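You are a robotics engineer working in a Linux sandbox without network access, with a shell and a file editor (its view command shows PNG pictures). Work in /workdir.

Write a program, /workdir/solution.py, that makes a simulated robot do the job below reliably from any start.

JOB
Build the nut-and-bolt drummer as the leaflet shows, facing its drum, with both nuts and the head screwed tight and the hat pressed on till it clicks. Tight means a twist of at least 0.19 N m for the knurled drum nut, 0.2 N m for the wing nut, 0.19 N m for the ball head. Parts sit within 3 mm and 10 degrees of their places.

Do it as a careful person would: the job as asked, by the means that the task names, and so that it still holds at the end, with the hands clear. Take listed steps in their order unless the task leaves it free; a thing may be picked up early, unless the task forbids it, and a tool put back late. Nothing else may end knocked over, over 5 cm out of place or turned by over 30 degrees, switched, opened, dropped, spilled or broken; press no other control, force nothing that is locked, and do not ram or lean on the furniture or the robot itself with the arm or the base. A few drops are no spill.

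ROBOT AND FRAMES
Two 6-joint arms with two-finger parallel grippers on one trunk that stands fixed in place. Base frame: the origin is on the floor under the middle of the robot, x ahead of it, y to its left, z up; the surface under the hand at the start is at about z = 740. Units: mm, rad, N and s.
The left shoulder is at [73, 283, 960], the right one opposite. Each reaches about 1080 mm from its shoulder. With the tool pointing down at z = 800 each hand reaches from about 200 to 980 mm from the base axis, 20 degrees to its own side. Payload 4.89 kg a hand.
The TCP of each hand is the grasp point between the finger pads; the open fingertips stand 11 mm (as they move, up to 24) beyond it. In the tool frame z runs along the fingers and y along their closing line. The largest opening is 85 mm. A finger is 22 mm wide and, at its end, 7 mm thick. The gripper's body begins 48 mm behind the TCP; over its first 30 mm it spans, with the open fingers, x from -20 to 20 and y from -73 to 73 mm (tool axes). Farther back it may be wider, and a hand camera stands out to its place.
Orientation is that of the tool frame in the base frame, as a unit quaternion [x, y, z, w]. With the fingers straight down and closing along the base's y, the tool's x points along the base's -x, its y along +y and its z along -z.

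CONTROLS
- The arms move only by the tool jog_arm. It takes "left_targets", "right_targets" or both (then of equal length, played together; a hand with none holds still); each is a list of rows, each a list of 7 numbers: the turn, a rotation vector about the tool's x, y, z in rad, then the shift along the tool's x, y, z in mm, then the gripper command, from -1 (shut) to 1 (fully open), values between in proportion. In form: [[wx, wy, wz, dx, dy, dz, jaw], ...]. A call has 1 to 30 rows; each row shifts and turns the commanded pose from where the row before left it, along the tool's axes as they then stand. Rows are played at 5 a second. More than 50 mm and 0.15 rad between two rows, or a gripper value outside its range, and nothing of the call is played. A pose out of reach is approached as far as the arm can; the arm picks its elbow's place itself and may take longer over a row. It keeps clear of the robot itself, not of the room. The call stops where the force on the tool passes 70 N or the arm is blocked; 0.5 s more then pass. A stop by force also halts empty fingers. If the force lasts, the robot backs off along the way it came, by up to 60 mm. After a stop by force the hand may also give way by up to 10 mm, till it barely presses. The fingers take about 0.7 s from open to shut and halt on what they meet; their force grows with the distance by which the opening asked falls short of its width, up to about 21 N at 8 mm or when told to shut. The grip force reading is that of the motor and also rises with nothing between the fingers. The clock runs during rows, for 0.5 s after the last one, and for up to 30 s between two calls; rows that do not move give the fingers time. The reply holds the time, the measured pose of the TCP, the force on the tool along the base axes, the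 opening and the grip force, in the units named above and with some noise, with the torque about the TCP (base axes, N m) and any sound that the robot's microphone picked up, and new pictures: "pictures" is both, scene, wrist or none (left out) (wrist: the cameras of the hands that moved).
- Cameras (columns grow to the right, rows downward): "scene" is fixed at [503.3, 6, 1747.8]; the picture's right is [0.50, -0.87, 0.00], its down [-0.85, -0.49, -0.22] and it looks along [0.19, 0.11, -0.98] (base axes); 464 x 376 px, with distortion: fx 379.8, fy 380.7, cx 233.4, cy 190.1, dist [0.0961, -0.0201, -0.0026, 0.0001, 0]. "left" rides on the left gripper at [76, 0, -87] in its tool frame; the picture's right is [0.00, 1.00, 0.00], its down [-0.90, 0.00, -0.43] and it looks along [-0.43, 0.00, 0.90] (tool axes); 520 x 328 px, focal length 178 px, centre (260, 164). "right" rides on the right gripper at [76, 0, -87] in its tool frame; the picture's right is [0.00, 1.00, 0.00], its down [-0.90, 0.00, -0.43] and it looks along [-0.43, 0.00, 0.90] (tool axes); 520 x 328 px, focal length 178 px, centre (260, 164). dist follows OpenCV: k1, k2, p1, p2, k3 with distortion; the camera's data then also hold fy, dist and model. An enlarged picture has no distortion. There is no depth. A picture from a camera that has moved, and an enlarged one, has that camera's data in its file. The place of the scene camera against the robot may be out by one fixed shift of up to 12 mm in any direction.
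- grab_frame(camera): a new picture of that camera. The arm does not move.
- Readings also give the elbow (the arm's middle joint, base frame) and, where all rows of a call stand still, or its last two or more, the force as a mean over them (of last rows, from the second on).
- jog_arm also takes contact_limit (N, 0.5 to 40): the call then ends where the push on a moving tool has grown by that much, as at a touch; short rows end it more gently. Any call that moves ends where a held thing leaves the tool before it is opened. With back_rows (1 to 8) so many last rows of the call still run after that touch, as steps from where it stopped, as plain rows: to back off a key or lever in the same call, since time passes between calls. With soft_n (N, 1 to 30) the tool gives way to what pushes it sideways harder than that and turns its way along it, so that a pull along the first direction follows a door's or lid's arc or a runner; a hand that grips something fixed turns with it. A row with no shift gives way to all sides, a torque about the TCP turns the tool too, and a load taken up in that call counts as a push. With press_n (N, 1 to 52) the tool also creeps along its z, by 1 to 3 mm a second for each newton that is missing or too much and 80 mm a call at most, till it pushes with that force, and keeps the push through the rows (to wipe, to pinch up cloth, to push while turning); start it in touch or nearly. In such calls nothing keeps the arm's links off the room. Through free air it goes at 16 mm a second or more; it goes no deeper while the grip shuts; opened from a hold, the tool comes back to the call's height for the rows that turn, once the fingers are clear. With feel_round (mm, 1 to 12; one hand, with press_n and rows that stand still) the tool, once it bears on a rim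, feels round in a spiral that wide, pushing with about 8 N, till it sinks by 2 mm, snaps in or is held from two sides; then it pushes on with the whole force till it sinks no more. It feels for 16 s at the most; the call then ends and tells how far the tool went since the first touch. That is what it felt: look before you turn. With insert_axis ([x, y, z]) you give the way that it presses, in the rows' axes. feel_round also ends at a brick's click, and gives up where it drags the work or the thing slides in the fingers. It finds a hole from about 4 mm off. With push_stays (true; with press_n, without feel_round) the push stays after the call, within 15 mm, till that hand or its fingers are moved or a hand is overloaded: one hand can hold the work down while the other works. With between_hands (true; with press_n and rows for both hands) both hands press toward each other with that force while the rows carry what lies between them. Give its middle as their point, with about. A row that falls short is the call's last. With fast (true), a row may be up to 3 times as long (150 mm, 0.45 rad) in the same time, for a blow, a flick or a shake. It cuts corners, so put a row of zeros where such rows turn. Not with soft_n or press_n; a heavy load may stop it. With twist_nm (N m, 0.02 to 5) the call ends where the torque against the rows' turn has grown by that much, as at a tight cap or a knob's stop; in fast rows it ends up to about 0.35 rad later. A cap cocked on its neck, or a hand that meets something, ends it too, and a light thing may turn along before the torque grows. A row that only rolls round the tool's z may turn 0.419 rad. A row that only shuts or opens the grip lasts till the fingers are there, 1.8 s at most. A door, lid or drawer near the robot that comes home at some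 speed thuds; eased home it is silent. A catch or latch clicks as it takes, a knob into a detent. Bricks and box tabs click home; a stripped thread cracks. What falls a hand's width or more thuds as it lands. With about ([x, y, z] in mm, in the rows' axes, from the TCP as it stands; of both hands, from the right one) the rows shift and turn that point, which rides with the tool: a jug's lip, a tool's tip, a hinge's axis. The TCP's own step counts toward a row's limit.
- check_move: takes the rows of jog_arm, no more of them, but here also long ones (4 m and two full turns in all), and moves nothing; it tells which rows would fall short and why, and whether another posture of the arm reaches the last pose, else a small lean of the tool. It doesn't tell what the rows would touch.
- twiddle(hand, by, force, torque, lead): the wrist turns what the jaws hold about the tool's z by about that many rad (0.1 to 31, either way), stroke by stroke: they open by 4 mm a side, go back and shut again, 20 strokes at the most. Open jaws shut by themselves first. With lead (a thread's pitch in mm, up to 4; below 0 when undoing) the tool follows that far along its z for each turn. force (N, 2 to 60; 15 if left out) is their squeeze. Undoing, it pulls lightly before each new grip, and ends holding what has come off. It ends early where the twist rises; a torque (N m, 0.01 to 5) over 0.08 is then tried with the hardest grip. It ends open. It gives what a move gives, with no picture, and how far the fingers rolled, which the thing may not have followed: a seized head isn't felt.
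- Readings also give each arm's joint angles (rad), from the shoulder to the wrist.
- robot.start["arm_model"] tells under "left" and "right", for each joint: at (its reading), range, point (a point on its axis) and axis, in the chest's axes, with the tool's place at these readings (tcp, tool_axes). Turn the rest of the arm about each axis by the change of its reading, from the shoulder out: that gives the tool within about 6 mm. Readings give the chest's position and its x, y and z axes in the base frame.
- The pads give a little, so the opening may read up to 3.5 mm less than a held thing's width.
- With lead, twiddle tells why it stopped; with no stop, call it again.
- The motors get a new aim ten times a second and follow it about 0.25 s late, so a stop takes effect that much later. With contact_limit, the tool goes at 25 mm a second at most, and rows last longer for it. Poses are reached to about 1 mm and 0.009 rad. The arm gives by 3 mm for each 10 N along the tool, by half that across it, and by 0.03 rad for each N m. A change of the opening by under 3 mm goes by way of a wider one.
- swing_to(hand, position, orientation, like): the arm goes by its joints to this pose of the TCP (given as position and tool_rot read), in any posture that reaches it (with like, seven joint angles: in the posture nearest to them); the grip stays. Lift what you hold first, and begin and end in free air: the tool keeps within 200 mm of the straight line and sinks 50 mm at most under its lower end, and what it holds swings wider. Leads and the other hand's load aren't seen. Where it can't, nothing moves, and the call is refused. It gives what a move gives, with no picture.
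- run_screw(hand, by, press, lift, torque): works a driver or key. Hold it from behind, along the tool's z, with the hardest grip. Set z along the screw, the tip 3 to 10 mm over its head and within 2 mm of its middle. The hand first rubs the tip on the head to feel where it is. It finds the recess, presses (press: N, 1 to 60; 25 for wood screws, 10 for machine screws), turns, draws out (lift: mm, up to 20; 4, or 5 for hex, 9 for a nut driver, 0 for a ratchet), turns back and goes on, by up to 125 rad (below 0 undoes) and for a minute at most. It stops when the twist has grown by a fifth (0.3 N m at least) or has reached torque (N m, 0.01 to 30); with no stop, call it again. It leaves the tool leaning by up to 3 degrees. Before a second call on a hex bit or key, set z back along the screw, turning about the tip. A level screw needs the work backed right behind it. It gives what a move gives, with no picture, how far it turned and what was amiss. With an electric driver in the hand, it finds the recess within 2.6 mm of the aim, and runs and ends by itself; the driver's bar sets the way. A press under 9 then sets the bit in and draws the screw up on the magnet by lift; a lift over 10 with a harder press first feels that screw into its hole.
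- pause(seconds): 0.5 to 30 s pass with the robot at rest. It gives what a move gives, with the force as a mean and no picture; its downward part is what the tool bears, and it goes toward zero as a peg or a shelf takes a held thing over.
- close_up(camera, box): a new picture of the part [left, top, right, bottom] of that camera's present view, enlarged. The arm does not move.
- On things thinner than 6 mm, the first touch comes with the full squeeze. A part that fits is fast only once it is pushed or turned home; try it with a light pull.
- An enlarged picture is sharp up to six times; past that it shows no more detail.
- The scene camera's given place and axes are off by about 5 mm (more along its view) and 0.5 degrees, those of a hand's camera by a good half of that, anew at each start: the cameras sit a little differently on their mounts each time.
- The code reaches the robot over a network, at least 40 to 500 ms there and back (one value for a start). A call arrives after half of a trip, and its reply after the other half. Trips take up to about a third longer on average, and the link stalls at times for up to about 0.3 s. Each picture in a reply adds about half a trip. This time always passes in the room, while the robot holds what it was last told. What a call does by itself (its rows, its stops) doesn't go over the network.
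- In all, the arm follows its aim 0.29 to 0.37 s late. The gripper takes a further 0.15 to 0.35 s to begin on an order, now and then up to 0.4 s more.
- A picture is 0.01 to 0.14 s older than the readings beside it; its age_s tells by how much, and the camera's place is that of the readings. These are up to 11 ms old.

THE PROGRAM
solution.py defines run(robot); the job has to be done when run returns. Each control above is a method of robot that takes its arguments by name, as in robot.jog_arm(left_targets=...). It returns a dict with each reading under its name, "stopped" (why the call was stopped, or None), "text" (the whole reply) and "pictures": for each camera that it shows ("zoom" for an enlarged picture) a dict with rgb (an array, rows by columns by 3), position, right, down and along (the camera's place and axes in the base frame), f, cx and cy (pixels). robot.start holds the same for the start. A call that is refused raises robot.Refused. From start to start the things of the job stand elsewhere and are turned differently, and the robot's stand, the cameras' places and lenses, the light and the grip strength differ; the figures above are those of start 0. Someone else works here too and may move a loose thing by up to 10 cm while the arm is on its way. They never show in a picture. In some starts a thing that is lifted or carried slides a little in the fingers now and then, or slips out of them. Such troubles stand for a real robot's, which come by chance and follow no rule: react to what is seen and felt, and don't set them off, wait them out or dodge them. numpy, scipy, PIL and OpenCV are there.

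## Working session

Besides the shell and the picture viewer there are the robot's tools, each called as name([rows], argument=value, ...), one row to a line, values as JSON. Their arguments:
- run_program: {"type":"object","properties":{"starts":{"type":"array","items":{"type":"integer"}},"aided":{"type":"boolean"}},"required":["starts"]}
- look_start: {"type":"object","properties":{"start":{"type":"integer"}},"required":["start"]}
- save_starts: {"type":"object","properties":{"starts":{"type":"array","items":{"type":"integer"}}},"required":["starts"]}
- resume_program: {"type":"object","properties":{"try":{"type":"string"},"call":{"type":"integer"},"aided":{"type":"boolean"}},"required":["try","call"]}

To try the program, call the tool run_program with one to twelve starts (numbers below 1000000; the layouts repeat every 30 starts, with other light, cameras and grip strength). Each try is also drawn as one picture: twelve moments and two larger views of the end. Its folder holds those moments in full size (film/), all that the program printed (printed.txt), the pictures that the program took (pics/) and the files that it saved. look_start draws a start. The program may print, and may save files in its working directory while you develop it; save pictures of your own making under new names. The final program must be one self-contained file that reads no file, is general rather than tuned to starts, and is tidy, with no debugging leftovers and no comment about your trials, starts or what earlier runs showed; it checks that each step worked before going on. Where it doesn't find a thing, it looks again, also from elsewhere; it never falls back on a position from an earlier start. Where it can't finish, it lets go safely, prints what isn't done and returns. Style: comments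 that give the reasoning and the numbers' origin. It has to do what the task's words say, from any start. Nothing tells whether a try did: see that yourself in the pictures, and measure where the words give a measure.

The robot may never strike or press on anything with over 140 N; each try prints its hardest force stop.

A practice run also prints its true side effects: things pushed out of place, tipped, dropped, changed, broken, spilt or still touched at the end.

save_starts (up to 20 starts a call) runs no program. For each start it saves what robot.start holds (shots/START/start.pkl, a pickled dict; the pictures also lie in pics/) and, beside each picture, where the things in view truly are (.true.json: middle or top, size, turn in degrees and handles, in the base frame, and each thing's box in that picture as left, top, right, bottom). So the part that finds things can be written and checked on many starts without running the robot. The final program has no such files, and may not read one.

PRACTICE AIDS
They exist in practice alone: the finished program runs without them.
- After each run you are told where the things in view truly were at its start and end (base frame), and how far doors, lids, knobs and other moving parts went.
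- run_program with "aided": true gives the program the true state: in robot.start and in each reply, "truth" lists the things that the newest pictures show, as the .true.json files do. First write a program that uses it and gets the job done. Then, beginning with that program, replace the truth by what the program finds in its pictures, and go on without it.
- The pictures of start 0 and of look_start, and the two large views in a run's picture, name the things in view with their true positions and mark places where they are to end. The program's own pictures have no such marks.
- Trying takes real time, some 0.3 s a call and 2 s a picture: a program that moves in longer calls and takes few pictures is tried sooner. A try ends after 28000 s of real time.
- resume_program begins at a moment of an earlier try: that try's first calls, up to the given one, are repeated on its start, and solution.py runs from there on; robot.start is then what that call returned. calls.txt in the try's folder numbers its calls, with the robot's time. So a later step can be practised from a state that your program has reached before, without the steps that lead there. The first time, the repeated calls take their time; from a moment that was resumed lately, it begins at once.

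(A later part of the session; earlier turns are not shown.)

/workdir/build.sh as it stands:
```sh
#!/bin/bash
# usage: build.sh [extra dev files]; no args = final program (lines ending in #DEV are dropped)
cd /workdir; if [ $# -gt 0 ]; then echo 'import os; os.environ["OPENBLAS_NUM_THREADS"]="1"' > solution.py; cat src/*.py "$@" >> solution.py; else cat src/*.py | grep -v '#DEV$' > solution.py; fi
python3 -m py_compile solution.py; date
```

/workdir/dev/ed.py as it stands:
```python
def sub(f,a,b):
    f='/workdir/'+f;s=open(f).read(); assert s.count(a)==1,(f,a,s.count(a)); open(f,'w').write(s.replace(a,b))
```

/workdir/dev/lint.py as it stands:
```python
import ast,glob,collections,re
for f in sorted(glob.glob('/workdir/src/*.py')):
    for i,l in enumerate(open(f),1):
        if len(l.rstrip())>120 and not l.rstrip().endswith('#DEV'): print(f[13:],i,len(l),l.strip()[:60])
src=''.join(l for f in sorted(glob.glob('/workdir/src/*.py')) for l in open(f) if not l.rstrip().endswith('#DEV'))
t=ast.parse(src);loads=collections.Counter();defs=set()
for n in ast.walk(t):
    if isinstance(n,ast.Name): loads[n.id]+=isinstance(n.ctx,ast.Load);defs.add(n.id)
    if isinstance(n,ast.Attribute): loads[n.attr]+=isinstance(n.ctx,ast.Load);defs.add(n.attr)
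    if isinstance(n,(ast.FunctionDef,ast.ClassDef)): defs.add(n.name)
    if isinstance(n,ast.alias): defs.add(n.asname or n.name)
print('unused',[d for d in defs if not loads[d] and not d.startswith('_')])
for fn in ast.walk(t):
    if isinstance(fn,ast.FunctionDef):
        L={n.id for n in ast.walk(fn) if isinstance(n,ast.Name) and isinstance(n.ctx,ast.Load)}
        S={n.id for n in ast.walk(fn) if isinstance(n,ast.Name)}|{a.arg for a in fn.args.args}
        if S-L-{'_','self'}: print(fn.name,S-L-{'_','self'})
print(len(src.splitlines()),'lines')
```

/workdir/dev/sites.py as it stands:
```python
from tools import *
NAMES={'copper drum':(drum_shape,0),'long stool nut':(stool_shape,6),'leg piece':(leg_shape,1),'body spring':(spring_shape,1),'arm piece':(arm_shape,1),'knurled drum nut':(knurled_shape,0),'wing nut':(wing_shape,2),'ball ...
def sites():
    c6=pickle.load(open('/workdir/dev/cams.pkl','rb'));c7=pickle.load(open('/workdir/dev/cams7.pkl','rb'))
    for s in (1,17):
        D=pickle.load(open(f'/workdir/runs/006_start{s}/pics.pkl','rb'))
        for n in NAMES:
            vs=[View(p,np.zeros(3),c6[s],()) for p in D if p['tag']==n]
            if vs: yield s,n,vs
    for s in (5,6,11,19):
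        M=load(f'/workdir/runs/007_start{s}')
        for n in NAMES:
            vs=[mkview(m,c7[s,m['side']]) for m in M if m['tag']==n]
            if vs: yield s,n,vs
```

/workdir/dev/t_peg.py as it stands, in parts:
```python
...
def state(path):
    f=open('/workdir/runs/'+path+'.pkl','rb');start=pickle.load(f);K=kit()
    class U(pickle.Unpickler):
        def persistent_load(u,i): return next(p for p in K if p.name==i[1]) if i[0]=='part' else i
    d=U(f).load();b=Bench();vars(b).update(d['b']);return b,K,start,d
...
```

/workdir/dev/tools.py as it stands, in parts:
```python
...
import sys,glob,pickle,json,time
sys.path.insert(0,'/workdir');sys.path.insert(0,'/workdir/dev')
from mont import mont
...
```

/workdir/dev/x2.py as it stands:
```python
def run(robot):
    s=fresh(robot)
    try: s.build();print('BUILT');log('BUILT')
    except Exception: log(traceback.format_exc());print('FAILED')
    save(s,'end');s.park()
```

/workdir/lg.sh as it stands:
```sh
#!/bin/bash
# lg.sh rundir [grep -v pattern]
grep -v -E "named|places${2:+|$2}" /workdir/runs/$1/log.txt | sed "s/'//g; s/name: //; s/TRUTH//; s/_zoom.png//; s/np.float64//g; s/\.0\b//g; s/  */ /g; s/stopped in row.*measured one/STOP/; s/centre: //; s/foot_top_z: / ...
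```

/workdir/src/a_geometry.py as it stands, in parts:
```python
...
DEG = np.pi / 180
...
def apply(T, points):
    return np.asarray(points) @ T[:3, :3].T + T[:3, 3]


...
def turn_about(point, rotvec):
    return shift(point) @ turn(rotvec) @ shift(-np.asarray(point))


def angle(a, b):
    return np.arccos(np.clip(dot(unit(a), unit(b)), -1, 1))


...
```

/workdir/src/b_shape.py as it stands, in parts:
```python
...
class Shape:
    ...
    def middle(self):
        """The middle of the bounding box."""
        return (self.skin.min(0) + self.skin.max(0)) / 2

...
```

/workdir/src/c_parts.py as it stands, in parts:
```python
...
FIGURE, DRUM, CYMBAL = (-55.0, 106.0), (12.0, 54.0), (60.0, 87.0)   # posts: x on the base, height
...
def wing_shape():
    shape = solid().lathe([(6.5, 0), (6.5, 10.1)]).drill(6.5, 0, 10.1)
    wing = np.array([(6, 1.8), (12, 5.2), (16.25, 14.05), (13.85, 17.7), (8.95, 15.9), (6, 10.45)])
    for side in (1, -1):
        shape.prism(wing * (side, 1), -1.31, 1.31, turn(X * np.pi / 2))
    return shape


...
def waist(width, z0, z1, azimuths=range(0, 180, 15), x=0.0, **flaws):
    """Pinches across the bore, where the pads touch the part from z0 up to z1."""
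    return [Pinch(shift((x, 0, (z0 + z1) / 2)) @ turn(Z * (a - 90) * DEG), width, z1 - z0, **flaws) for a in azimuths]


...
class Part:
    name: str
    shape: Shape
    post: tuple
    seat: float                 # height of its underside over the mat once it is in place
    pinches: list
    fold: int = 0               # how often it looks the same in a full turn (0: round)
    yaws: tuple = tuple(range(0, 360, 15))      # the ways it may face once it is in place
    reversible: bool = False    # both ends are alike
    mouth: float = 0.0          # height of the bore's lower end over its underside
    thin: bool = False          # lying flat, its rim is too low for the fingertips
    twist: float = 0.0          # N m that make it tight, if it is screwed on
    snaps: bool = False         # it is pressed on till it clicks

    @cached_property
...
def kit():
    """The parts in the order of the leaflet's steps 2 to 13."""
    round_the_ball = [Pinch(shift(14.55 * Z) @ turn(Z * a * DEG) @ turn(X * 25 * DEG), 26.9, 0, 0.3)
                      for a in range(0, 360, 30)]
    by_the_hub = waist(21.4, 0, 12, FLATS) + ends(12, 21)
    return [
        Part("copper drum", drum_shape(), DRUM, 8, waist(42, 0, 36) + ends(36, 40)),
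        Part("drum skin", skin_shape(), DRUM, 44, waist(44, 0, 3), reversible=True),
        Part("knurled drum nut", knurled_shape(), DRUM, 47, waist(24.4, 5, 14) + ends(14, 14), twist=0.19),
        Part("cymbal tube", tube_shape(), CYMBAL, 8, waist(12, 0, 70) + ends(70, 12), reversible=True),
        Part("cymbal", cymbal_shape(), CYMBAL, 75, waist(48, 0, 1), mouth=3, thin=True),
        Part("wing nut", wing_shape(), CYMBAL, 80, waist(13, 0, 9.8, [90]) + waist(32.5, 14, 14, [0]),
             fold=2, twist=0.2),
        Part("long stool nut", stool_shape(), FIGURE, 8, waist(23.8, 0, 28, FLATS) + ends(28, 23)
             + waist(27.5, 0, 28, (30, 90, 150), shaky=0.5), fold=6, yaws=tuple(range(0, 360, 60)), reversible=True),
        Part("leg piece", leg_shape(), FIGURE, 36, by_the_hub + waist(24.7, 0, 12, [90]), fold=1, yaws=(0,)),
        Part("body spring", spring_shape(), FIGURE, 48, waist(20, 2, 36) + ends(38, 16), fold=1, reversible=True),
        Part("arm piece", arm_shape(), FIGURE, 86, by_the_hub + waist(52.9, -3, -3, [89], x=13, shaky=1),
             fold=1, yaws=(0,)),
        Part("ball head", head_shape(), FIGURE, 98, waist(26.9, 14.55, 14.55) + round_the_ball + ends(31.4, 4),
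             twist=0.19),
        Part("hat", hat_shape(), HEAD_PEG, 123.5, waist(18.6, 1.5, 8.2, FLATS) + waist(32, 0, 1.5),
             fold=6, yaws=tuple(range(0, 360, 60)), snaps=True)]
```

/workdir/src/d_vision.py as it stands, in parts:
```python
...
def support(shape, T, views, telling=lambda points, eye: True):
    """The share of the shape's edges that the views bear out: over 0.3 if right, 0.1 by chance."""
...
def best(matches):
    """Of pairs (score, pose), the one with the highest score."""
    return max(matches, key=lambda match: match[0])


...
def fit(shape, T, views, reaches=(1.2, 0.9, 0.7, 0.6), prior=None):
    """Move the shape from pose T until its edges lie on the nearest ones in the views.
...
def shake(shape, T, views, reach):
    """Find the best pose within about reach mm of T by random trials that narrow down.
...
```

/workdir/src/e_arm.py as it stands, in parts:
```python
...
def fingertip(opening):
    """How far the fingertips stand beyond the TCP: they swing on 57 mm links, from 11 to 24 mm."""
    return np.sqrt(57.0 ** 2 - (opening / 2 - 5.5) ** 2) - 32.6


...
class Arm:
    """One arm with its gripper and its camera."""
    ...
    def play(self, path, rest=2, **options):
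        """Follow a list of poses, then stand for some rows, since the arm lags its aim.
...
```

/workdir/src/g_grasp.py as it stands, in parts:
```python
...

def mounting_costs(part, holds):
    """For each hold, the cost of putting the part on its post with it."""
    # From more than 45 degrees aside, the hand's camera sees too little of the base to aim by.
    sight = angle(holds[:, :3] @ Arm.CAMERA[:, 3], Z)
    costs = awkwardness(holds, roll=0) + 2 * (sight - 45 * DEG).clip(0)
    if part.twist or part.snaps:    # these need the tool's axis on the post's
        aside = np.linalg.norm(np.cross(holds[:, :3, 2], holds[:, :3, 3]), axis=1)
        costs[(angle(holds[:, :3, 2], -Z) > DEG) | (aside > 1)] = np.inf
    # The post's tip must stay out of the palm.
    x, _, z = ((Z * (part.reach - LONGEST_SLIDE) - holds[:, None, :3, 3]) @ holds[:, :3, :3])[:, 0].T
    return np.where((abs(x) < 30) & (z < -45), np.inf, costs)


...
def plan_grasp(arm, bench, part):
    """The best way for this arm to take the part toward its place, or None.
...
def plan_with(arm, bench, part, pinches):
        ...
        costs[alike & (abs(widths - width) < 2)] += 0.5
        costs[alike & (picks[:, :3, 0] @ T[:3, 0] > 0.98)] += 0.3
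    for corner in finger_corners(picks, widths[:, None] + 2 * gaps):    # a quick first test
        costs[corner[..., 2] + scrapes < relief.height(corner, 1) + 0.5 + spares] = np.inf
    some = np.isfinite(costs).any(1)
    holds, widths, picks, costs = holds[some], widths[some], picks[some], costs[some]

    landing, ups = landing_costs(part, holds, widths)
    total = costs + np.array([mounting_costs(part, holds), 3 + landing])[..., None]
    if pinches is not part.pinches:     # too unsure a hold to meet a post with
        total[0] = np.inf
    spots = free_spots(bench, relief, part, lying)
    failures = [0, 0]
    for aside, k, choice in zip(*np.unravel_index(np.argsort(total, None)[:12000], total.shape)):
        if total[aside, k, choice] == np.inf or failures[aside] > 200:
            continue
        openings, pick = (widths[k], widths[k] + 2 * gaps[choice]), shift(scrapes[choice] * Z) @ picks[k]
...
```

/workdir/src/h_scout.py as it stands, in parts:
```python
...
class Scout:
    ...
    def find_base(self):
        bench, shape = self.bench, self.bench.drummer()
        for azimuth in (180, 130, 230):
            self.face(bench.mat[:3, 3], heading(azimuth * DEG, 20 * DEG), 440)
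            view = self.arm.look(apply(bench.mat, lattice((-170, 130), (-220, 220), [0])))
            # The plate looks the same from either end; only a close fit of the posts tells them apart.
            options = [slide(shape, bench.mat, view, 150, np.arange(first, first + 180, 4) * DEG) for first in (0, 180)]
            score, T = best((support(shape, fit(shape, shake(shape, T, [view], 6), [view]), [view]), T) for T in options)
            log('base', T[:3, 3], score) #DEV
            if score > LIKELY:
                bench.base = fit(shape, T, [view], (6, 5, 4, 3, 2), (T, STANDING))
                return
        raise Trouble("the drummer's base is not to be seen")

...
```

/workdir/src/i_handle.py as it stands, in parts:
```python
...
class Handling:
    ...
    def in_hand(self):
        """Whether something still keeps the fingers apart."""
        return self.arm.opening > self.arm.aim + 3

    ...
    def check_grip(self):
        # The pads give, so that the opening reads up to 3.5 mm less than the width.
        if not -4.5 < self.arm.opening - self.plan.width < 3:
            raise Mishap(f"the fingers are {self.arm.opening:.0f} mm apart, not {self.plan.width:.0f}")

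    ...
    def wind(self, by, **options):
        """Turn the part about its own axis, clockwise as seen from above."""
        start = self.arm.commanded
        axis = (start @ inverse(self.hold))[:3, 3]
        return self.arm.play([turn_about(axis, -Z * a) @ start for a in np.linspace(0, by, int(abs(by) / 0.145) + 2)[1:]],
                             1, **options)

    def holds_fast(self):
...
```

```bash
cd /workdir; for s in 37 45 46; do echo == $s; ./lg.sh 030_start$s | awk '/SAVED 5/{f=1} /SAVED 6/{f=0} f' | grep -E "plan|MISHAP|inspect|set down|last look|first turn" | cut -c1-200 | head -40; done
```

```text
== 37
 1039 inspect wing nut 0.59 [625.16 10.64 759.83] [-0.5 0.57 0.02] 0
 1039 plan left 1.56 32.5 42.5 final True lean 0 0 tip [0. 0. 5.] goal [544.55 21.4 831.28]
 1042 last look 507 0.58 [-0.01 0.25 -0.02]
 1082 first turn None [-0.88 -1.15 6.5 ] [-2.6 -0.2 2.6]
 1136 first turn None [-0.33 -1.08 6.27] [-3.2 2.2 4.1]
 1179 first turn None [ 1.46 -1.13 6.01] [-0.1 -0.7 3.6]
 1195 MISHAP wing nut the fingers are 23 mm apart, not 32
 1207 MISHAP wing nut it isnt on its post
 1259 inspect leg piece 0 [442.37 151.16 750.88] [ 0.05 2.09 -1.38] 42
 1273 inspect wing nut 0.6 [499.42 1.13 757.58] [-0.28 -0.07 0.22] 88
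 1274 plan left 8.27 26.356938656523482 36.35693865652348 final False lean 60 17 tip [9.86 1.61 3.59] goal [516.07 -60.88 755.09]
 1286 last look 626 0.64 [ 0.03 -0.49 -0.35]
 1301 MISHAP wing nut the left hand was stopped in row 8 (left hand): the held thing left the tool
 1372 inspect wing nut 0.54 [503.08 -3.09 757.38] [-0.24 -0.02 -0.33] 85
 1373 plan left 10.69 14.225739501636582 24.225739501636582 final False lean 0 5 tip [-4.83 2.45 1.34] goal [519.4 -57.68 757.84]
 1380 last look 667 0.69 [-0. 0.17 0.01]
 1412 set down [-0.96 -0.07 -1.35] [-0.2 -0.8 0.1]
 1416 MISHAP wing nut it has turned in the fingers
 1432 inspect wing nut 0.63 [509.8 -59.19 756.99] [-0.12 0.61 0.06] 91
 1433 plan left 7.72 26.221746131604277 36.22174613160428 final False lean 0 61 tip [ 0.73 -0.31 12.88] goal [514.6 -85.78 755.09]
 1440 last look 688 0.61 [ 0.34 0.01 -0.02]
 1460 set down [ 0.42 -0.02 -1.3 ] [-0.4 -1.1 1.5]
 1477 inspect wing nut 0.52 [515.7 -84.98 759.51] [ 4.35 4.7 -1.22] 1
 1478 plan left 0.67 13 23 final True lean 1 0 tip [0. 0. 1.9] goal [544.21 21.47 831.28]
 1484 last look 707 0.63 [ 0.02 0.06 -0.03]
 1551 first turn None [ 0.19 -0.5 4.61] [-3.6 -1.6 2.6]
== 45
 1124 inspect wing nut 0.42 [605.22 -75.47 748.15] [ 0.28 0.17 -0.87] 1
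 1124 plan right 5.67 32.5 42.5 final True lean 1 0 tip [ 0. 0. 12.5] goal [696.91 -32.09 830.56]
 1129 last look 522 0.57 [-0.13 0.06 -0.05]
 1136 MISHAP wing nut the fingers are 23 mm apart, not 32
 1146 inspect wing nut 0.46 [604.96 -74.83 748.81] [-0.26 0.64 0.67] 1
 1146 plan right 6.47 32.5 42.5 final True lean 1 0 tip [ 0. 0. 12.5] goal [696.91 -32.09 830.56]
 1150 last look 539 0.59 [-0.11 0.12 -0.09]
 1156 MISHAP wing nut the fingers are 23 mm apart, not 32
 1166 inspect wing nut 0.34 [611.33 -75.97 748.16] [ 6.37 -1.14 -0.66] 1
 1167 plan right 6.26 32.5 37.5 final False lean 15 15 tip [ 0. -0.78 11.1 ] goal [ 659.57 -111.18 751.03]
 1171 last look 554 0.62 [-0.15 -0.04 -0.08]
 1178 MISHAP wing nut the fingers are 22 mm apart, not 32
 1191 inspect wing nut 0.02 [611.56 -78.23 747.88] [ 0.23 -2.26 -0.28] 13
 1251 inspect wing nut 0.63 [594.65 -83.77 745.79] [-0.18 -0.2 0.97] 90
 1252 plan left 7.44 26.203297697016353 36.20329769701635 final False lean 0 61 tip [ 0.66 -1.59 12.58] goal [788.05 3.95 754.94]
 1257 last look 611 0.58 [0.15 0.39 0.07]
 1277 set down [-0.2 -0.36 0.26] [-0.3 0.2 1.3]
 1299 inspect wing nut 0.58 [788.59 4.01 759.14] [-0.84 5.51 -3. ] 0
 1299 plan right 0.63 13 23 final True lean 0 0 tip [0. 0. 1.9] goal [696.91 -32.09 830.56]
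 1304 last look 632 0.64 [-0.13 0.03 -0.04]
 1363 first turn None [-0.41 -0.05 4.53] [-1.1 2.2 4.5]
== 46
 1093 inspect wing nut 0.52 [533.45 -5.91 760. ] [-0.11 0.47 -0.01] 1
 1093 plan left 1.56 32.5 42.5 final True lean 1 0 tip [0. 0. 5.] goal [594.75 -31.12 831.23]
 1098 last look 497 0.61 [-0.07 -0.23 0.04]
 1110 MISHAP wing nut the left hand was stopped in row 10 (left hand): the held thing left the tool
 1121 MISHAP wing nut it isnt on its post
 1166 inspect wing nut 0.56 [533.57 -8.66 757.22] [-0.11 -0.08 0.06] 90
 1166 plan left 7.51 26.16793162426994 36.16793162426994 final False lean 60 10 tip [9.89 3.09 1.95] goal [ 565.79 -110.9 754.93]
 1174 last look 546 0.62 [-0.03 0.15 -0.19]
 1196 set down [ 0.78 0.94 -1.03] [-1. -0.5 1.1]
 1213 inspect wing nut 0.53 [ 566.4 -111.61 759.76] [ 5.03 -2.81 -1.09] 1
 1213 plan right 0.7 13 23 final True lean 0 0 tip [0. 0. 1.9] goal [594.64 -31.3 831.23]
 1218 last look 569 0.58 [-0.48 0.1 -0.09]
 1260 first turn None [ 0.53 -0.31 4.48] [-2.2 -1.1 3.3]
```

```bash
cd /workdir; cat > /tmp/e1.py <<'EOF'
import sys; sys.path.insert(0,'/workdir/dev')
from ed import sub
sub('src/g_grasp.py','def mounting_costs(part, holds):','def mounting_costs(part, holds, widths):')
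sub('src/g_grasp.py',"""    if part.twist or part.snaps:    # these need the tool's axis on the post's
""","""    if part.twist or part.snaps:    # these need their firmest pinch, and the tool's axis on the post's
""")
sub('src/g_grasp.py',"costs[(angle(holds[:, :3, 2], -Z) > DEG) | (aside > 1)] = np.inf","costs[(widths != part.pinches[0].width) | (angle(holds[:, :3, 2], -Z) > DEG) | (aside > 1)] = np.inf")
sub('src/g_grasp.py',"mounting_costs(part, holds), 3","mounting_costs(part, holds, widths), 3")
sub('src/c_parts.py',"""        Part("wing nut", wing_shape(), CYMBAL, 80, waist(13, 0, 9.8, [90]) + waist(32.5, 14, 14, [0]),
             fold=2, twist=0.2),
""","""        Part("wing nut", wing_shape(), CYMBAL, 80, waist(13, 0, 9.8, [90]) + waist(2.6, 12, 16.5, [90])
             + waist(32.5, 14, 14, [0], shaky=2), fold=2, twist=0.2),
""")
sub('src/c_parts.py',"    pinches: list\n","    pinches: list               # the firmest comes first\n")
sub('src/i_handle.py',"return self.arm.opening > self.arm.aim + 3","return self.arm.opening > self.arm.aim + min(3, self.plan.width / 3)")
sub('src/i_handle.py',"""        if not -4.5 < self.arm.opening - self.plan.width < 3:""","""        if not (self.in_hand and -4.5 < self.arm.opening - self.plan.width < 3):""")
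sub('src/i_handle.py',"""        return self.arm.play([turn_about(axis, -Z * a) @ start for a in np.linspace(0, by, int(abs(by) / 0.145) + 2)[1:]],
                             1, **options)
""","""        steps = np.linspace(0, by, int(abs(by) / 0.145) + 2)[1:]
        return self.arm.play([turn_about(axis, -Z * a) @ start for a in steps], 1, **options)
""")
sub('src/h_scout.py',"""            score, T = best((support(shape, fit(shape, shake(shape, T, [view], 6), [view]), [view]), T) for T in options)
""","""            score, T = best((support(shape, fit(shape, shake(shape, T, [view], 6), [view]), [view]), T)
                            for T in options)
""")
EOF
python /tmp/e1.py; python dev/lint.py; head -3 src/c_parts.py | cat -A | head; tail -2 src/b_shape.py | cat -A; grep -n "o 1[0-3]\.[0-9]" runs/030_start46/calls.log | head -5 | cut -c1-200
```

```text
unused ['run']
2330 lines
$
$
# ----------------------------------------------------------------------------$
            seen.append(rows)$
        return np.vstack(seen)$
189:376 t 623.1 jog_arm l 1  p [648.9, -120.1, 799.4] o 12.1 30.0 F [-0.5, -0.3, -0.7] M [0.03, 0.01, 0.0] q [0.574, 0.916, 0.0, 1.127, 2.051, 1.574, 0.578] 
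190:377 t 625.6 jog_arm l 8 {'contact_limit': 10.0} p [648.3, -120.2, 819.6] o 12.1 30.5 F [-0.2, 0.4, 0.3] M [-0.02, -0.01, 0.0] q [0.574, 0.89, 0.0, 1.119, 2.018, 1.574, 0.578] 
191:378 t 629.2 jog_arm l 13  p [592.2, -29.4, 908.2] o 12.1 31.6 F [0.1, -0.3, 0.3] M [-0.02, 0.03, 0.06] q [0.506, 0.569, 0.0, 1.443, 2.012, 1.569, -0.562] 
192:380 t 631.8 jog_arm l 6 {'contact_limit': 4.0} p [594.5, -28.7, 891.3] o 12.1 30.4 F [-0.4, 0.0, -0.3] M [0.0, 0.0, 0.0] q [0.504, 0.586, 0.0, 1.466, 2.061, 1.567, -0.572] 
193:384 t 634.6 jog_arm l 2 {'contact_limit': 10.0} p [593.9, -29.4, 890.3] o 12.1 30.8 F [-0.4, -0.6, 0.0] M [0.04, -0.03, -0.02] q [0.503, 0.588, 0.0, 1.466, 2.061, 1.559, -0.565] 
```

```bash
cd /workdir; cat dev/t_peg.py | head -50; cat dev/t_plan.py | head -60
```

```text
from tools import *
def load_views(run):
    out={};f=open(f'/workdir/runs/{run}/views.pkl','rb')
    while True:
        try: d=pickle.load(f)
        except EOFError: return out
        out[int(d['file'].split('_')[0])]=d
def view(run,n,V={}):
    if run not in V: V[run]=load_views(run)
    d=V[run][n];p=json.load(open(f'/workdir/runs/{run}/pics/'+d['file'].replace('.png','.json')))
    p['rgb']=cv2.imread(f'/workdir/runs/{run}/pics/'+d['file'])[...,::-1]
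    p['position']=np.array(p['position'])
    return View(p,d['bias'],d['correction'],[(Fingers(d['opening']),d['pose'])])
def state(path):
    f=open('/workdir/runs/'+path+'.pkl','rb');start=pickle.load(f);K=kit()
    class U(pickle.Unpickler):
        def persistent_load(u,i): return next(p for p in K if p.name==i[1]) if i[0]=='part' else i
    d=U(f).load();b=Bench();vars(b).update(d['b']);return b,K,start,d
if __name__=='__main__':
    b,K,_,_=state('014_start10/state_10')
    s=Shape(1,.5).lathe([(3,0),(3,12)],(10,-150))
    mont([draw(view('014_start10',n),[(s,b.mat)]) for n in (746,748)],'/tmp/m.png',2,.6)
from sites import *
P=pickle.load(open('poses.pkl','rb'));K=kit()
for s in (5,6,11,17,19):
    class R: start=pickle.load(open(f'/workdir/shots/{s}/start.pkl','rb'))
    arms=[Arm(R,x) for x in('left','right')];m=matc(truth(s));b=Bench();b.mat=shift([*m,752]);b.base=b.mat@shift(-45*X)@turn(-Z*np.pi/2)
    b.leaflet=shift([*(m+{5:(168,-68),6:(164,4),11:(179,20),17:(165,0),19:(158,0)}[s]),741])
    b.loose={p:p.righted(P[s,p.name]) for p in K if (s,p.name) in P}
    for p in K:
        if p in b.loose:
            o='%d %-10s tilt %3.0f'%(s,p.name[:10],angle(b.loose[p][:3,2],Z)/DEG)
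            for a in arms:
                t=time.time();pl=plan_grasp(a,b,p)
                o+=' | %.1fs '%(time.time()-t)+('none' if pl is None else 'c %.1f w %.0f/%.0f lean %2.0f %2.0f tip %s'%(pl.cost,pl.width,pl.opening,angle((b.loose[p]@pl.hold)[:3,2],-Z)/DEG,angle((pl.goal@pl.hold)[:3,2],-Z)/DEG,apply(pl.hold,Z*fingertip(pl.width)).round(0)))
            if s==5 or angle(b.loose[p][:3,2],Z)>.2: print(o)
            del b.loose[p]
        b.built[p]=seat_pose(p)
```

```bash
cd /workdir/dev; cat > t_wing.py <<'EOF'
from t_peg import *
for s in (37,45,46):
    b,K,start,d=state(f'030_start{s}/state_5')
    class R: pass
    R.start=start
    arms=[Arm(R,x) for x in('left','right')];p=K[5]
    print(s,p.middle(b.loose[p]),np.arctan2(b.loose[p][1,0],b.loose[p][0,0])/DEG, b.base[:3,3], b.mat[:3,3])
    for a in arms:
        t=time.time();pl=plan_grasp(a,b,p)
        print('  ',a.side,'%.1fs '%(time.time()-t)+('none' if pl is None else 'c %.2f w %.1f/%.0f final %s lean %2.0f %2.0f tip %s'%(pl.cost,pl.width,pl.opening,pl.final,angle((b.loose[p]@pl.hold)[:3,2],-Z)/DEG,angle((pl.goal@pl.hold)[:3,2],-Z)/DEG,apply(pl.hold,Z*fingertip(pl.width)).round(1))))
EOF
python t_wing.py
```

```text
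37 [625.66  10.07 759.8 ] 67.69331389933791 [544.84  81.43 751.31] [590.42  80.57 751.16]
   left 2.7s c 4.10 w 2.6/13 final False lean  1  0 tip [ 0.   0.  11.2]
   right 0.6s c 4.10 w 2.6/13 final False lean  1  0 tip [ 0.   0.  11.2]
45 [604.94 -75.64 749.02] -133.6418598793296 [696.23  27.82 750.49] [739.57  28.78 751.02]
   left 2.8s c 4.44 w 2.6/13 final False lean  1  0 tip [ 0.   0.  12.8]
   right 0.6s c 4.44 w 2.6/13 final False lean  1  0 tip [ 0.   0.  12.8]
46 [533.56  -6.39 760.01] 87.99270731297266 [596.29  28.7  751.12] [640.6   30.29 751.01]
   left 2.8s c 4.31 w 2.6/13 final False lean  0  0 tip [ 6.   0.  11.2]
   right 0.5s c 4.31 w 2.6/13 final False lean  0  0 tip [ 6.   0.  11.2]
```

```bash
cd /workdir; ./build.sh dev/rec.py dev/x2.py; df -h /workdir | tail -1
```

```text
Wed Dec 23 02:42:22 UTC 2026
/dev/vda        252G  6.6G   75G   9% /
```

run_program(starts=[67,75,76,68,77,79])

```text
start 67: the program ran to its end; ended at 1435 s after 1057 calls; force stops 0; side effects: none; picture: runs/031_start67/film.png
truly, at the start (base frame, mm): copper drum middle [690.0, -75.0, 769.0], turned 101.0 degrees; drum skin middle [520.0, -155.0, 764.0], turned -90.0 degrees; cymbal tube middle [600.0, -70.0, 786.0], turned -90.0 degrees; cymbal middle [605.0, -155.0, 765.0], turned -90.0 degrees; long stool nut middle [492.0, 312.0, 765.0], turned -36.0 degrees; leg piece middle [442.0, 149.0, 751.0], turned 87.0 degrees; body spring middle [696.0, 178.0, 770.0], turned -168.0 degrees; arm piece middle [579.0, 253.0, 757.0], turned 75.0 degrees; knurled drum nut middle [698.0, -195.0, 758.0], turned 2.0 degrees; wing nut middle [625.0, 10.0, 760.0], turned -112.0 degrees; ball head middle [683.0, 350.0, 767.0], turned 174.0 degrees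; hat middle [663.0, -144.0, 758.0], turned 78.0 degrees; drummer base middle [545.0, 80.0, 804.0], turned -90.0 degrees; folded blue t-shirt middle [570.0, -378.0, 771.0], turned -89.0 degrees; green work mat middle [590.0, 80.0, 767.0], turned -90.0 degrees; folded blue t-shirt middle [578.0, -373.0, 750.0], turned -91.0 degrees
truly, at the end (base frame, mm): copper drum middle [546.0, 66.0, 777.0], turned 146.0 degrees; drum skin middle [546.0, 66.0, 796.0], turned -46.0 degrees; cymbal tube middle [546.0, 17.0, 794.0], turned -136.0 degrees; cymbal middle [546.0, 17.0, 828.0], turned -96.0 degrees; long stool nut middle [546.0, 133.0, 773.0], turned -90.0 degrees; leg piece middle [546.0, 118.0, 780.0], turned -90.0 degrees; body spring middle [546.0, 133.0, 818.0], turned -157.0 degrees; arm piece middle [546.0, 110.0, 827.0], turned -90.0 degrees; knurled drum nut middle [546.0, 66.0, 805.0], turned 26.0 degrees; wing nut middle [546.0, 18.0, 840.0], turned -164.0 degrees; ball head middle [546.0, 133.0, 865.0], turned -159.0 degrees; hat middle [546.0, 133.0, 882.0], turned 90.0 degrees; red t-shirt middle [587.0, 547.0, 779.0], its own corners (two of the hem, then the upper outer ends) [[613.0, 486.0, 745.0], [566.0, 537.0, 745.0], [599.0, 654.0, 745.0], [628.0, 571.0, 745.0]], the middle of its top edge [606.0, 562.0, 823.0], 17% lying open; folded blue t-shirt middle [570.0, -378.0, 771.0], turned -89.0 degrees; white basket middle [575.0, 565.0, 770.0], turned -90.0 degrees; folded blue t-shirt middle [578.0, -373.0, 750.0], turned -91.0 degrees
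copper drum: in place (+0.0 mm from its seat, 0 degrees askew)
drum skin: in place (-0.4 mm from its seat, 0 degrees askew)
knurled drum nut: in place (-0.2 mm from its seat, tight at 0.29 N m)
cymbal tube: in place (-0.3 mm from its seat, 0 degrees askew)
cymbal: in place (+0.3 mm from its seat, 0 degrees askew)
wing nut: in place (-0.4 mm from its seat, tight at 0.30 N m)
long stool nut: the left hand was stopped in row 9 (left hand): the held thing left the tool; looking again
long stool nut: in place (-0.2 mm from its seat, 0 degrees askew)
leg piece: in place (+0.1 mm from its seat, 3 degrees askew)
body spring: in place (+0.3 mm from its seat, 0 degrees askew)
arm piece: in place (+0.0 mm from its seat, 3 degrees askew)
ball head: in place (-0.2 mm from its seat, tight at 0.29 N m)
hat: in place (+0.3 mm from its seat, 0 degrees askew, clicked)
BUILT

start 75: the program ran to its end; ended at 1481 s after 982 calls; force stops 0; side effects: none; picture: runs/031_start75/film.png
truly, at the start (base frame, mm): copper drum middle [830.0, -59.0, 769.0], turned -73.0 degrees; drum skin middle [670.0, -205.0, 764.0], turned -90.0 degrees; cymbal tube middle [750.0, -120.0, 786.0], turned -90.0 degrees; cymbal middle [755.0, -205.0, 765.0], turned -90.0 degrees; long stool nut middle [701.0, 163.0, 765.0], turned 46.0 degrees; leg piece middle [600.0, 264.0, 753.0], turned -175.0 degrees; body spring middle [634.0, 205.0, 770.0], turned -107.0 degrees; arm piece middle [826.0, 320.0, 755.0], turned 165.0 degrees; knurled drum nut middle [857.0, -214.0, 758.0], turned -112.0 degrees; wing nut middle [605.0, -75.0, 749.0], turned 46.0 degrees; ball head middle [833.0, 157.0, 767.0], turned -151.0 degrees; hat middle [708.0, 326.0, 758.0], turned -162.0 degrees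; folded blue t-shirt middle [720.0, -428.0, 771.0], turned -89.0 degrees; folded blue t-shirt middle [728.0, -423.0, 750.0], turned -91.0 degrees; drummer base middle [695.0, 30.0, 804.0], turned -90.0 degrees; green work mat middle [740.0, 30.0, 767.0], turned -90.0 degrees
truly, at the end (base frame, mm): copper drum middle [695.0, 15.0, 777.0], turned -31.0 degrees; drum skin middle [694.0, 15.0, 796.0], turned -58.0 degrees; cymbal tube middle [693.0, -32.0, 794.0], turned -16.0 degrees; cymbal middle [694.0, -33.0, 828.0], turned -92.0 degrees; long stool nut middle [696.0, 81.0, 773.0], turned 28.0 degrees; leg piece middle [696.0, 67.0, 780.0], turned -92.0 degrees; body spring middle [696.0, 82.0, 818.0], turned -115.0 degrees; arm piece middle [695.0, 60.0, 827.0], turned -93.0 degrees; knurled drum nut middle [694.0, 15.0, 805.0], turned -32.0 degrees; wing nut middle [693.0, -33.0, 840.0], turned 66.0 degrees; ball head middle [696.0, 82.0, 865.0], turned -125.0 degrees; hat middle [696.0, 82.0, 882.0], turned 88.0 degrees; folded blue t-shirt middle [720.0, -428.0, 771.0], turned -89.0 degrees; red t-shirt middle [737.0, 497.0, 779.0], its own corners (two of the hem, then the upper outer ends) [[763.0, 436.0, 745.0], [716.0, 487.0, 745.0], [749.0, 604.0, 745.0], [778.0, 521.0, 745.0]], the middle of its top edge [756.0, 512.0, 823.0], 17% lying open; white basket middle [725.0, 515.0, 770.0], turned -90.0 degrees; folded blue t-shirt middle [728.0, -423.0, 750.0], turned -91.0 degrees
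copper drum: in place (-0.3 mm from its seat, 0 degrees askew)
drum skin: in place (-0.3 mm from its seat, 0 degrees askew)
knurled drum nut: in place (-0.5 mm from its seat, tight at 0.29 N m)
cymbal tube: in place (-0.1 mm from its seat, 0 degrees askew)
cymbal: in place (+0.1 mm from its seat, 0 degrees askew)
wing nut: in place (-0.3 mm from its seat, tight at 0.30 N m)
long stool nut: in place (+0.3 mm from its seat, 0 degrees askew)
leg piece: in place (+0.3 mm from its seat, 2 degrees askew)
body spring: in place (+0.4 mm from its seat, 0 degrees askew)
arm piece: in place (-0.8 mm from its seat, 5 degrees askew)
ball head: in place (-0.5 mm from its seat, tight at 0.29 N m)
hat: in place (+0.1 mm from its seat, 0 degrees askew, clicked)
BUILT

start 76: the program ran to its end; ended at 2122 s after 1169 calls; force stops 0; side effects: none; picture: runs/031_start76/film.png
truly, at the start (base frame, mm): copper drum middle [474.0, -9.0, 758.0], turned 78.0 degrees; drum skin middle [570.0, -205.0, 764.0], turned -90.0 degrees; cymbal tube middle [650.0, -120.0, 786.0], turned -90.0 degrees; cymbal middle [655.0, -205.0, 765.0], turned -90.0 degrees; long stool nut middle [541.0, 187.0, 765.0], turned -179.0 degrees; leg piece middle [480.0, 267.0, 748.0], turned 175.0 degrees; body spring middle [773.0, -89.0, 759.0], turned -112.0 degrees; arm piece middle [713.0, 278.0, 757.0], turned -105.0 degrees; knurled drum nut middle [611.0, 180.0, 758.0], turned -121.0 degrees; wing nut middle [533.0, -6.0, 760.0], turned -92.0 degrees; ball head middle [471.0, 65.0, 756.0], turned 40.0 degrees; hat middle [477.0, 154.0, 747.0], turned -145.0 degrees; red t-shirt middle [637.0, 497.0, 779.0], its own corners (two of the hem, then the upper outer ends) [[663.0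, 436.0, 745.0], [616.0, 487.0, 745.0], [649.0, 604.0, 745.0], [678.0, 521.0, 745.0]], the middle of its top edge [656.0, 512.0, 823.0], 17% lying open; white basket middle [625.0, 515.0, 770.0], turned -90.0 degrees; drummer base middle [595.0, 30.0, 804.0], turned -90.0 degrees; green work mat middle [640.0, 30.0, 767.0], turned -90.0 degrees
truly, at the end (base frame, mm): copper drum middle [597.0, 18.0, 777.0], turned 122.0 degrees; drum skin middle [597.0, 18.0, 796.0], turned -137.0 degrees; cymbal tube middle [596.0, -29.0, 794.0], turned -152.0 degrees; cymbal middle [596.0, -30.0, 828.0], turned -92.0 degrees; long stool nut middle [599.0, 86.0, 773.0], turned -154.0 degrees; leg piece middle [599.0, 70.0, 780.0], turned -92.0 degrees; body spring middle [599.0, 86.0, 818.0], turned -114.0 degrees; arm piece middle [598.0, 63.0, 827.0], turned -92.0 degrees; knurled drum nut middle [597.0, 18.0, 805.0], turned -96.0 degrees; wing nut middle [596.0, -30.0, 840.0], turned -171.0 degrees; ball head middle [599.0, 85.0, 865.0], turned 63.0 degrees; hat middle [599.0, 85.0, 882.0], turned -151.0 degrees; red t-shirt middle [637.0, 497.0, 779.0], its own corners (two of the hem, then the upper outer ends) [[663.0, 436.0, 745.0], [616.0, 487.0, 745.0], [649.0, 604.0, 745.0], [678.0, 521.0, 745.0]], the middle of its top edge [656.0, 512.0, 823.0], 17% lying open; folded blue t-shirt middle [620.0, -428.0, 771.0], turned -89.0 degrees; white basket middle [625.0, 515.0, 770.0], turned -90.0 degrees; folded blue t-shirt middle [628.0, -423.0, 750.0], turned -91.0 degrees
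copper drum: in place (+0.4 mm from its seat, 0 degrees askew)
drum skin: in place (+0.4 mm from its seat, 0 degrees askew)
knurled drum nut: in place (+0.3 mm from its seat, tight at 0.29 N m)
cymbal tube: in place (+0.3 mm from its seat, 0 degrees askew)
cymbal: in place (+1.0 mm from its seat, 0 degrees askew)
wing nut: the fingers are 3 mm apart, not 13; looking again
wing nut: in place (+0.2 mm from its seat, tight at 0.30 N m)
long stool nut: in place (+0.2 mm from its seat, 0 degrees askew)
leg piece: in place (+0.3 mm from its seat, 3 degrees askew)
body spring: in place (-0.3 mm from its seat, 1 degrees askew)
arm piece: in place (+0.4 mm from its seat, 5 degrees askew)
ball head: in place (+0.2 mm from its seat, tight at 0.27 N m)
hat: in place (+0.9 mm from its seat, 0 degrees askew, clicked)
BUILT

start 68: the program ran to its end; ended at 1820 s after 1043 calls; force stops 0; side effects: none; picture: runs/031_start68/film.png
truly, at the start (base frame, mm): copper drum middle [632.0, -152.0, 769.0], turned -117.0 degrees; drum skin middle [670.0, -255.0, 764.0], turned -90.0 degrees; cymbal tube middle [750.0, -170.0, 786.0], turned -90.0 degrees; cymbal middle [755.0, -255.0, 765.0], turned -90.0 degrees; long stool nut middle [802.0, 49.0, 765.0], turned 36.0 degrees; leg piece middle [598.0, 198.0, 752.0], turned -85.0 degrees; body spring middle [724.0, 294.0, 759.0], turned -167.0 degrees; arm piece middle [812.0, 209.0, 757.0], turned -164.0 degrees; knurled drum nut middle [603.0, -20.0, 747.0], turned -76.0 degrees; wing nut middle [600.0, -306.0, 746.0], turned 103.0 degrees; ball head middle [629.0, 51.0, 767.0], turned -92.0 degrees; hat middle [830.0, -148.0, 758.0], turned -103.0 degrees; folded blue t-shirt middle [720.0, -478.0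, 771.0], turned -89.0 degrees; folded blue t-shirt middle [728.0, -473.0, 750.0], turned -91.0 degrees; drummer base middle [695.0, -20.0, 804.0], turned -90.0 degrees; green work mat middle [740.0, -20.0, 767.0], turned -90.0 degrees
truly, at the end (base frame, mm): copper drum middle [695.0, -36.0, 777.0], turned -180.0 degrees; drum skin middle [695.0, -35.0, 796.0], turned -124.0 degrees; cymbal tube middle [696.0, -83.0, 794.0], turned -29.0 degrees; cymbal middle [696.0, -83.0, 828.0], turned -126.0 degrees; long stool nut middle [696.0, 32.0, 773.0], turned 31.0 degrees; leg piece middle [695.0, 17.0, 780.0], turned -90.0 degrees; body spring middle [695.0, 32.0, 818.0], turned -100.0 degrees; arm piece middle [695.0, 9.0, 827.0], turned -89.0 degrees; knurled drum nut middle [695.0, -35.0, 805.0], turned -2.0 degrees; wing nut middle [696.0, -83.0, 840.0], turned -116.0 degrees; ball head middle [695.0, 32.0, 865.0], turned -68.0 degrees; hat middle [695.0, 32.0, 882.0], turned -90.0 degrees; folded blue t-shirt middle [720.0, -478.0, 771.0], turned -89.0 degrees; red t-shirt middle [737.0, 447.0, 779.0], its own corners (two of the hem, then the upper outer ends) [[763.0, 386.0, 745.0], [716.0, 437.0, 745.0], [749.0, 554.0, 745.0], [778.0, 471.0, 745.0]], the middle of its top edge [756.0, 462.0, 823.0], 17% lying open; white basket middle [725.0, 465.0, 770.0], turned -90.0 degrees; folded blue t-shirt middle [728.0, -473.0, 750.0], turned -91.0 degrees
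copper drum: in place (+0.3 mm from its seat, 0 degrees askew)
drum skin: in place (+0.2 mm from its seat, 0 degrees askew)
knurled drum nut: in place (+0.1 mm from its seat, tight at 0.29 N m)
cymbal tube: in place (+0.1 mm from its seat, 0 degrees askew)
cymbal: in place (+0.4 mm from its seat, 1 degrees askew)
wing nut: the fingers are 0 mm apart, not 11; looking again
wing nut: the right hand was stopped in row 10 (right hand): the held thing left the tool; looking again
wing nut: in place (-0.5 mm from its seat, tight at 0.30 N m)
long stool nut: in place (+0.2 mm from its seat, 0 degrees askew)
leg piece: in place (+0.9 mm from its seat, 3 degrees askew)
body spring: in place (-1.5 mm from its seat, 1 degrees askew)
arm piece: in place (+0.6 mm from its seat, 6 degrees askew)
ball head: in place (+0.4 mm from its seat, tight at 0.29 N m)
hat: in place (+0.7 mm from its seat, 0 degrees askew, clicked)
BUILT

start 77: the program ran to its end; ended at 1468 s after 1042 calls; force stops 0; side effects: none; picture: runs/031_start77/film.png
truly, at the start (base frame, mm): copper drum middle [720.0, 68.0, 769.0], turned -87.0 degrees; drum skin middle [570.0, -105.0, 764.0], turned -90.0 degrees; cymbal tube middle [650.0, -20.0, 786.0], turned -90.0 degrees; cymbal middle [655.0, -105.0, 765.0], turned -90.0 degrees; long stool nut middle [486.0, 101.0, 752.0], turned 100.0 degrees; leg piece middle [540.0, 327.0, 759.0], turned 57.0 degrees; body spring middle [482.0, 261.0, 749.0], turned 95.0 degrees; arm piece middle [736.0, 320.0, 756.0], turned 36.0 degrees; knurled drum nut middle [486.0, 2.0, 747.0], turned 88.0 degrees; wing nut middle [751.0, -53.0, 760.0], turned 76.0 degrees; ball head middle [755.0, -107.0, 767.0], turned 102.0 degrees; hat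 middle [735.0, 213.0, 758.0], turned -143.0 degrees; folded blue t-shirt middle [620.0, -328.0, 771.0], turned -89.0 degrees; red t-shirt middle [637.0, 597.0, 779.0], its own corners (two of the hem, then the upper outer ends) [[663.0, 536.0, 745.0], [616.0, 587.0, 745.0], [649.0, 704.0, 745.0], [678.0, 621.0, 745.0]], the middle of its top edge [656.0, 612.0, 823.0], 17% lying open; folded blue t-shirt middle [628.0, -323.0, 750.0], turned -91.0 degrees; white basket middle [625.0, 615.0, 770.0], turned -90.0 degrees
truly, at the end (base frame, mm): copper drum middle [598.0, 115.0, 777.0], turned -41.0 degrees; drum skin middle [598.0, 115.0, 796.0], turned -46.0 degrees; cymbal tube middle [598.0, 68.0, 794.0], turned -15.0 degrees; cymbal middle [598.0, 68.0, 828.0], turned -92.0 degrees; long stool nut middle [597.0, 183.0, 773.0], turned 28.0 degrees; leg piece middle [598.0, 168.0, 780.0], turned -90.0 degrees; body spring middle [597.0, 182.0, 818.0], turned 71.0 degrees; arm piece middle [597.0, 160.0, 827.0], turned -90.0 degrees; knurled drum nut middle [598.0, 115.0, 805.0], turned 121.0 degrees; wing nut middle [598.0, 67.0, 840.0], turned 21.0 degrees; ball head middle [597.0, 182.0, 865.0], turned 135.0 degrees; hat middle [597.0, 182.0, 882.0], turned -150.0 degrees; red t-shirt middle [637.0, 597.0, 779.0], its own corners (two of the hem, then the upper outer ends) [[663.0, 536.0, 745.0], [616.0, 587.0, 745.0], [649.0, 704.0, 745.0], [678.0, 621.0, 745.0]], the middle of its top edge [656.0, 612.0, 823.0], 17% lying open; folded blue t-shirt middle [620.0, -328.0, 771.0], turned -89.0 degrees; white basket middle [625.0, 615.0, 770.0], turned -90.0 degrees; folded blue t-shirt middle [628.0, -323.0, 750.0], turned -91.0 degrees
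copper drum: in place (+0.0 mm from its seat, 0 degrees askew)
drum skin: in place (-0.1 mm from its seat, 0 degrees askew)
knurled drum nut: in place (-0.0 mm from its seat, tight at 0.29 N m)
cymbal tube: in place (+0.2 mm from its seat, 0 degrees askew)
cymbal: in place (+0.5 mm from its seat, 1 degrees askew)
wing nut: in place (+0.0 mm from its seat, tight at 0.30 N m)
long stool nut: in place (+0.4 mm from its seat, 0 degrees askew)
leg piece: in place (-0.2 mm from its seat, 3 degrees askew)
body spring: in place (+0.7 mm from its seat, 0 degrees askew)
arm piece: the left hand was stopped in row 9 (left hand): the held thing left the tool; looking again
arm piece: in place (+0.3 mm from its seat, 4 degrees askew)
ball head: in place (-0.1 mm from its seat, tight at 0.29 N m)
hat: in place (+0.6 mm from its seat, 0 degrees askew, clicked)
BUILT

start 79: the program ran to its end; ended at 1815 s after 1081 calls; force stops 0; side effects: none; picture: runs/031_start79/film.png
truly, at the start (base frame, mm): copper drum middle [549.0, -170.0, 764.0], turned 59.0 degrees; drum skin middle [620.0, -205.0, 764.0], turned -90.0 degrees; cymbal tube middle [700.0, -120.0, 786.0], turned -90.0 degrees; cymbal middle [705.0, -205.0, 765.0], turned -90.0 degrees; long stool nut middle [538.0, -74.0, 752.0], turned -90.0 degrees; leg piece middle [550.0, 102.0, 754.0], turned 14.0 degrees; body spring middle [836.0, 171.0, 758.0], turned 39.0 degrees; arm piece middle [764.0, 299.0, 756.0], turned 78.0 degrees; knurled drum nut middle [730.0, 133.0, 758.0], turned 139.0 degrees; wing nut middle [741.0, 191.0, 760.0], turned 64.0 degrees; ball head middle [600.0, 163.0, 767.0], turned -102.0 degrees; hat middle [658.0, 239.0, 758.0], turned 107.0 degrees; drummer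 base middle [645.0, 30.0, 804.0], turned -90.0 degrees; folded blue t-shirt middle [670.0, -428.0, 771.0], turned -89.0 degrees; folded blue t-shirt middle [678.0, -423.0, 750.0], turned -91.0 degrees; green work mat middle [690.0, 30.0, 767.0], turned -90.0 degrees
truly, at the end (base frame, mm): copper drum middle [649.0, 17.0, 777.0], turned 115.0 degrees; drum skin middle [648.0, 17.0, 796.0], turned -46.0 degrees; cymbal tube middle [648.0, -31.0, 794.0], turned -136.0 degrees; cymbal middle [648.0, -31.0, 828.0], turned -91.0 degrees; long stool nut middle [649.0, 84.0, 773.0], turned -30.0 degrees; leg piece middle [649.0, 69.0, 780.0], turned -91.0 degrees; body spring middle [649.0, 84.0, 818.0], turned 22.0 degrees; arm piece middle [648.0, 62.0, 827.0], turned -91.0 degrees; knurled drum nut middle [648.0, 17.0, 805.0], turned 168.0 degrees; wing nut middle [648.0, -31.0, 840.0], turned 13.0 degrees; ball head middle [649.0, 84.0, 865.0], turned -76.0 degrees; hat middle [649.0, 84.0, 882.0], turned 89.0 degrees; red t-shirt middle [687.0, 497.0, 779.0], its own corners (two of the hem, then the upper outer ends) [[713.0, 436.0, 745.0], [666.0, 487.0, 745.0], [699.0, 604.0, 745.0], [728.0, 521.0, 745.0]], the middle of its top edge [706.0, 512.0, 823.0], 17% lying open; folded blue t-shirt middle [670.0, -428.0, 771.0], turned -89.0 degrees; white basket middle [675.0, 515.0, 770.0], turned -90.0 degrees; folded blue t-shirt middle [678.0, -423.0, 750.0], turned -91.0 degrees
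copper drum: in place (-1.0 mm from its seat, 0 degrees askew)
drum skin: in place (-1.1 mm from its seat, 0 degrees askew)
knurled drum nut: in place (-1.0 mm from its seat, tight at 0.29 N m)
cymbal tube: in place (-0.9 mm from its seat, 0 degrees askew)
cymbal: in place (-0.4 mm from its seat, 0 degrees askew)
wing nut: in place (-0.8 mm from its seat, tight at 0.30 N m)
long stool nut: in place (-0.9 mm from its seat, 0 degrees askew)
leg piece: in place (-0.7 mm from its seat, 3 degrees askew)
body spring: in place (+0.4 mm from its seat, 1 degrees askew)
arm piece: the left hand was stopped in row 20 (left hand): the held thing left the tool; looking again
arm piece: in place (-1.1 mm from its seat, 2 degrees askew)
ball head: in place (-1.0 mm from its seat, tight at 0.29 N m)
hat: in place (-0.5 mm from its seat, 0 degrees askew, clicked)
BUILT
```

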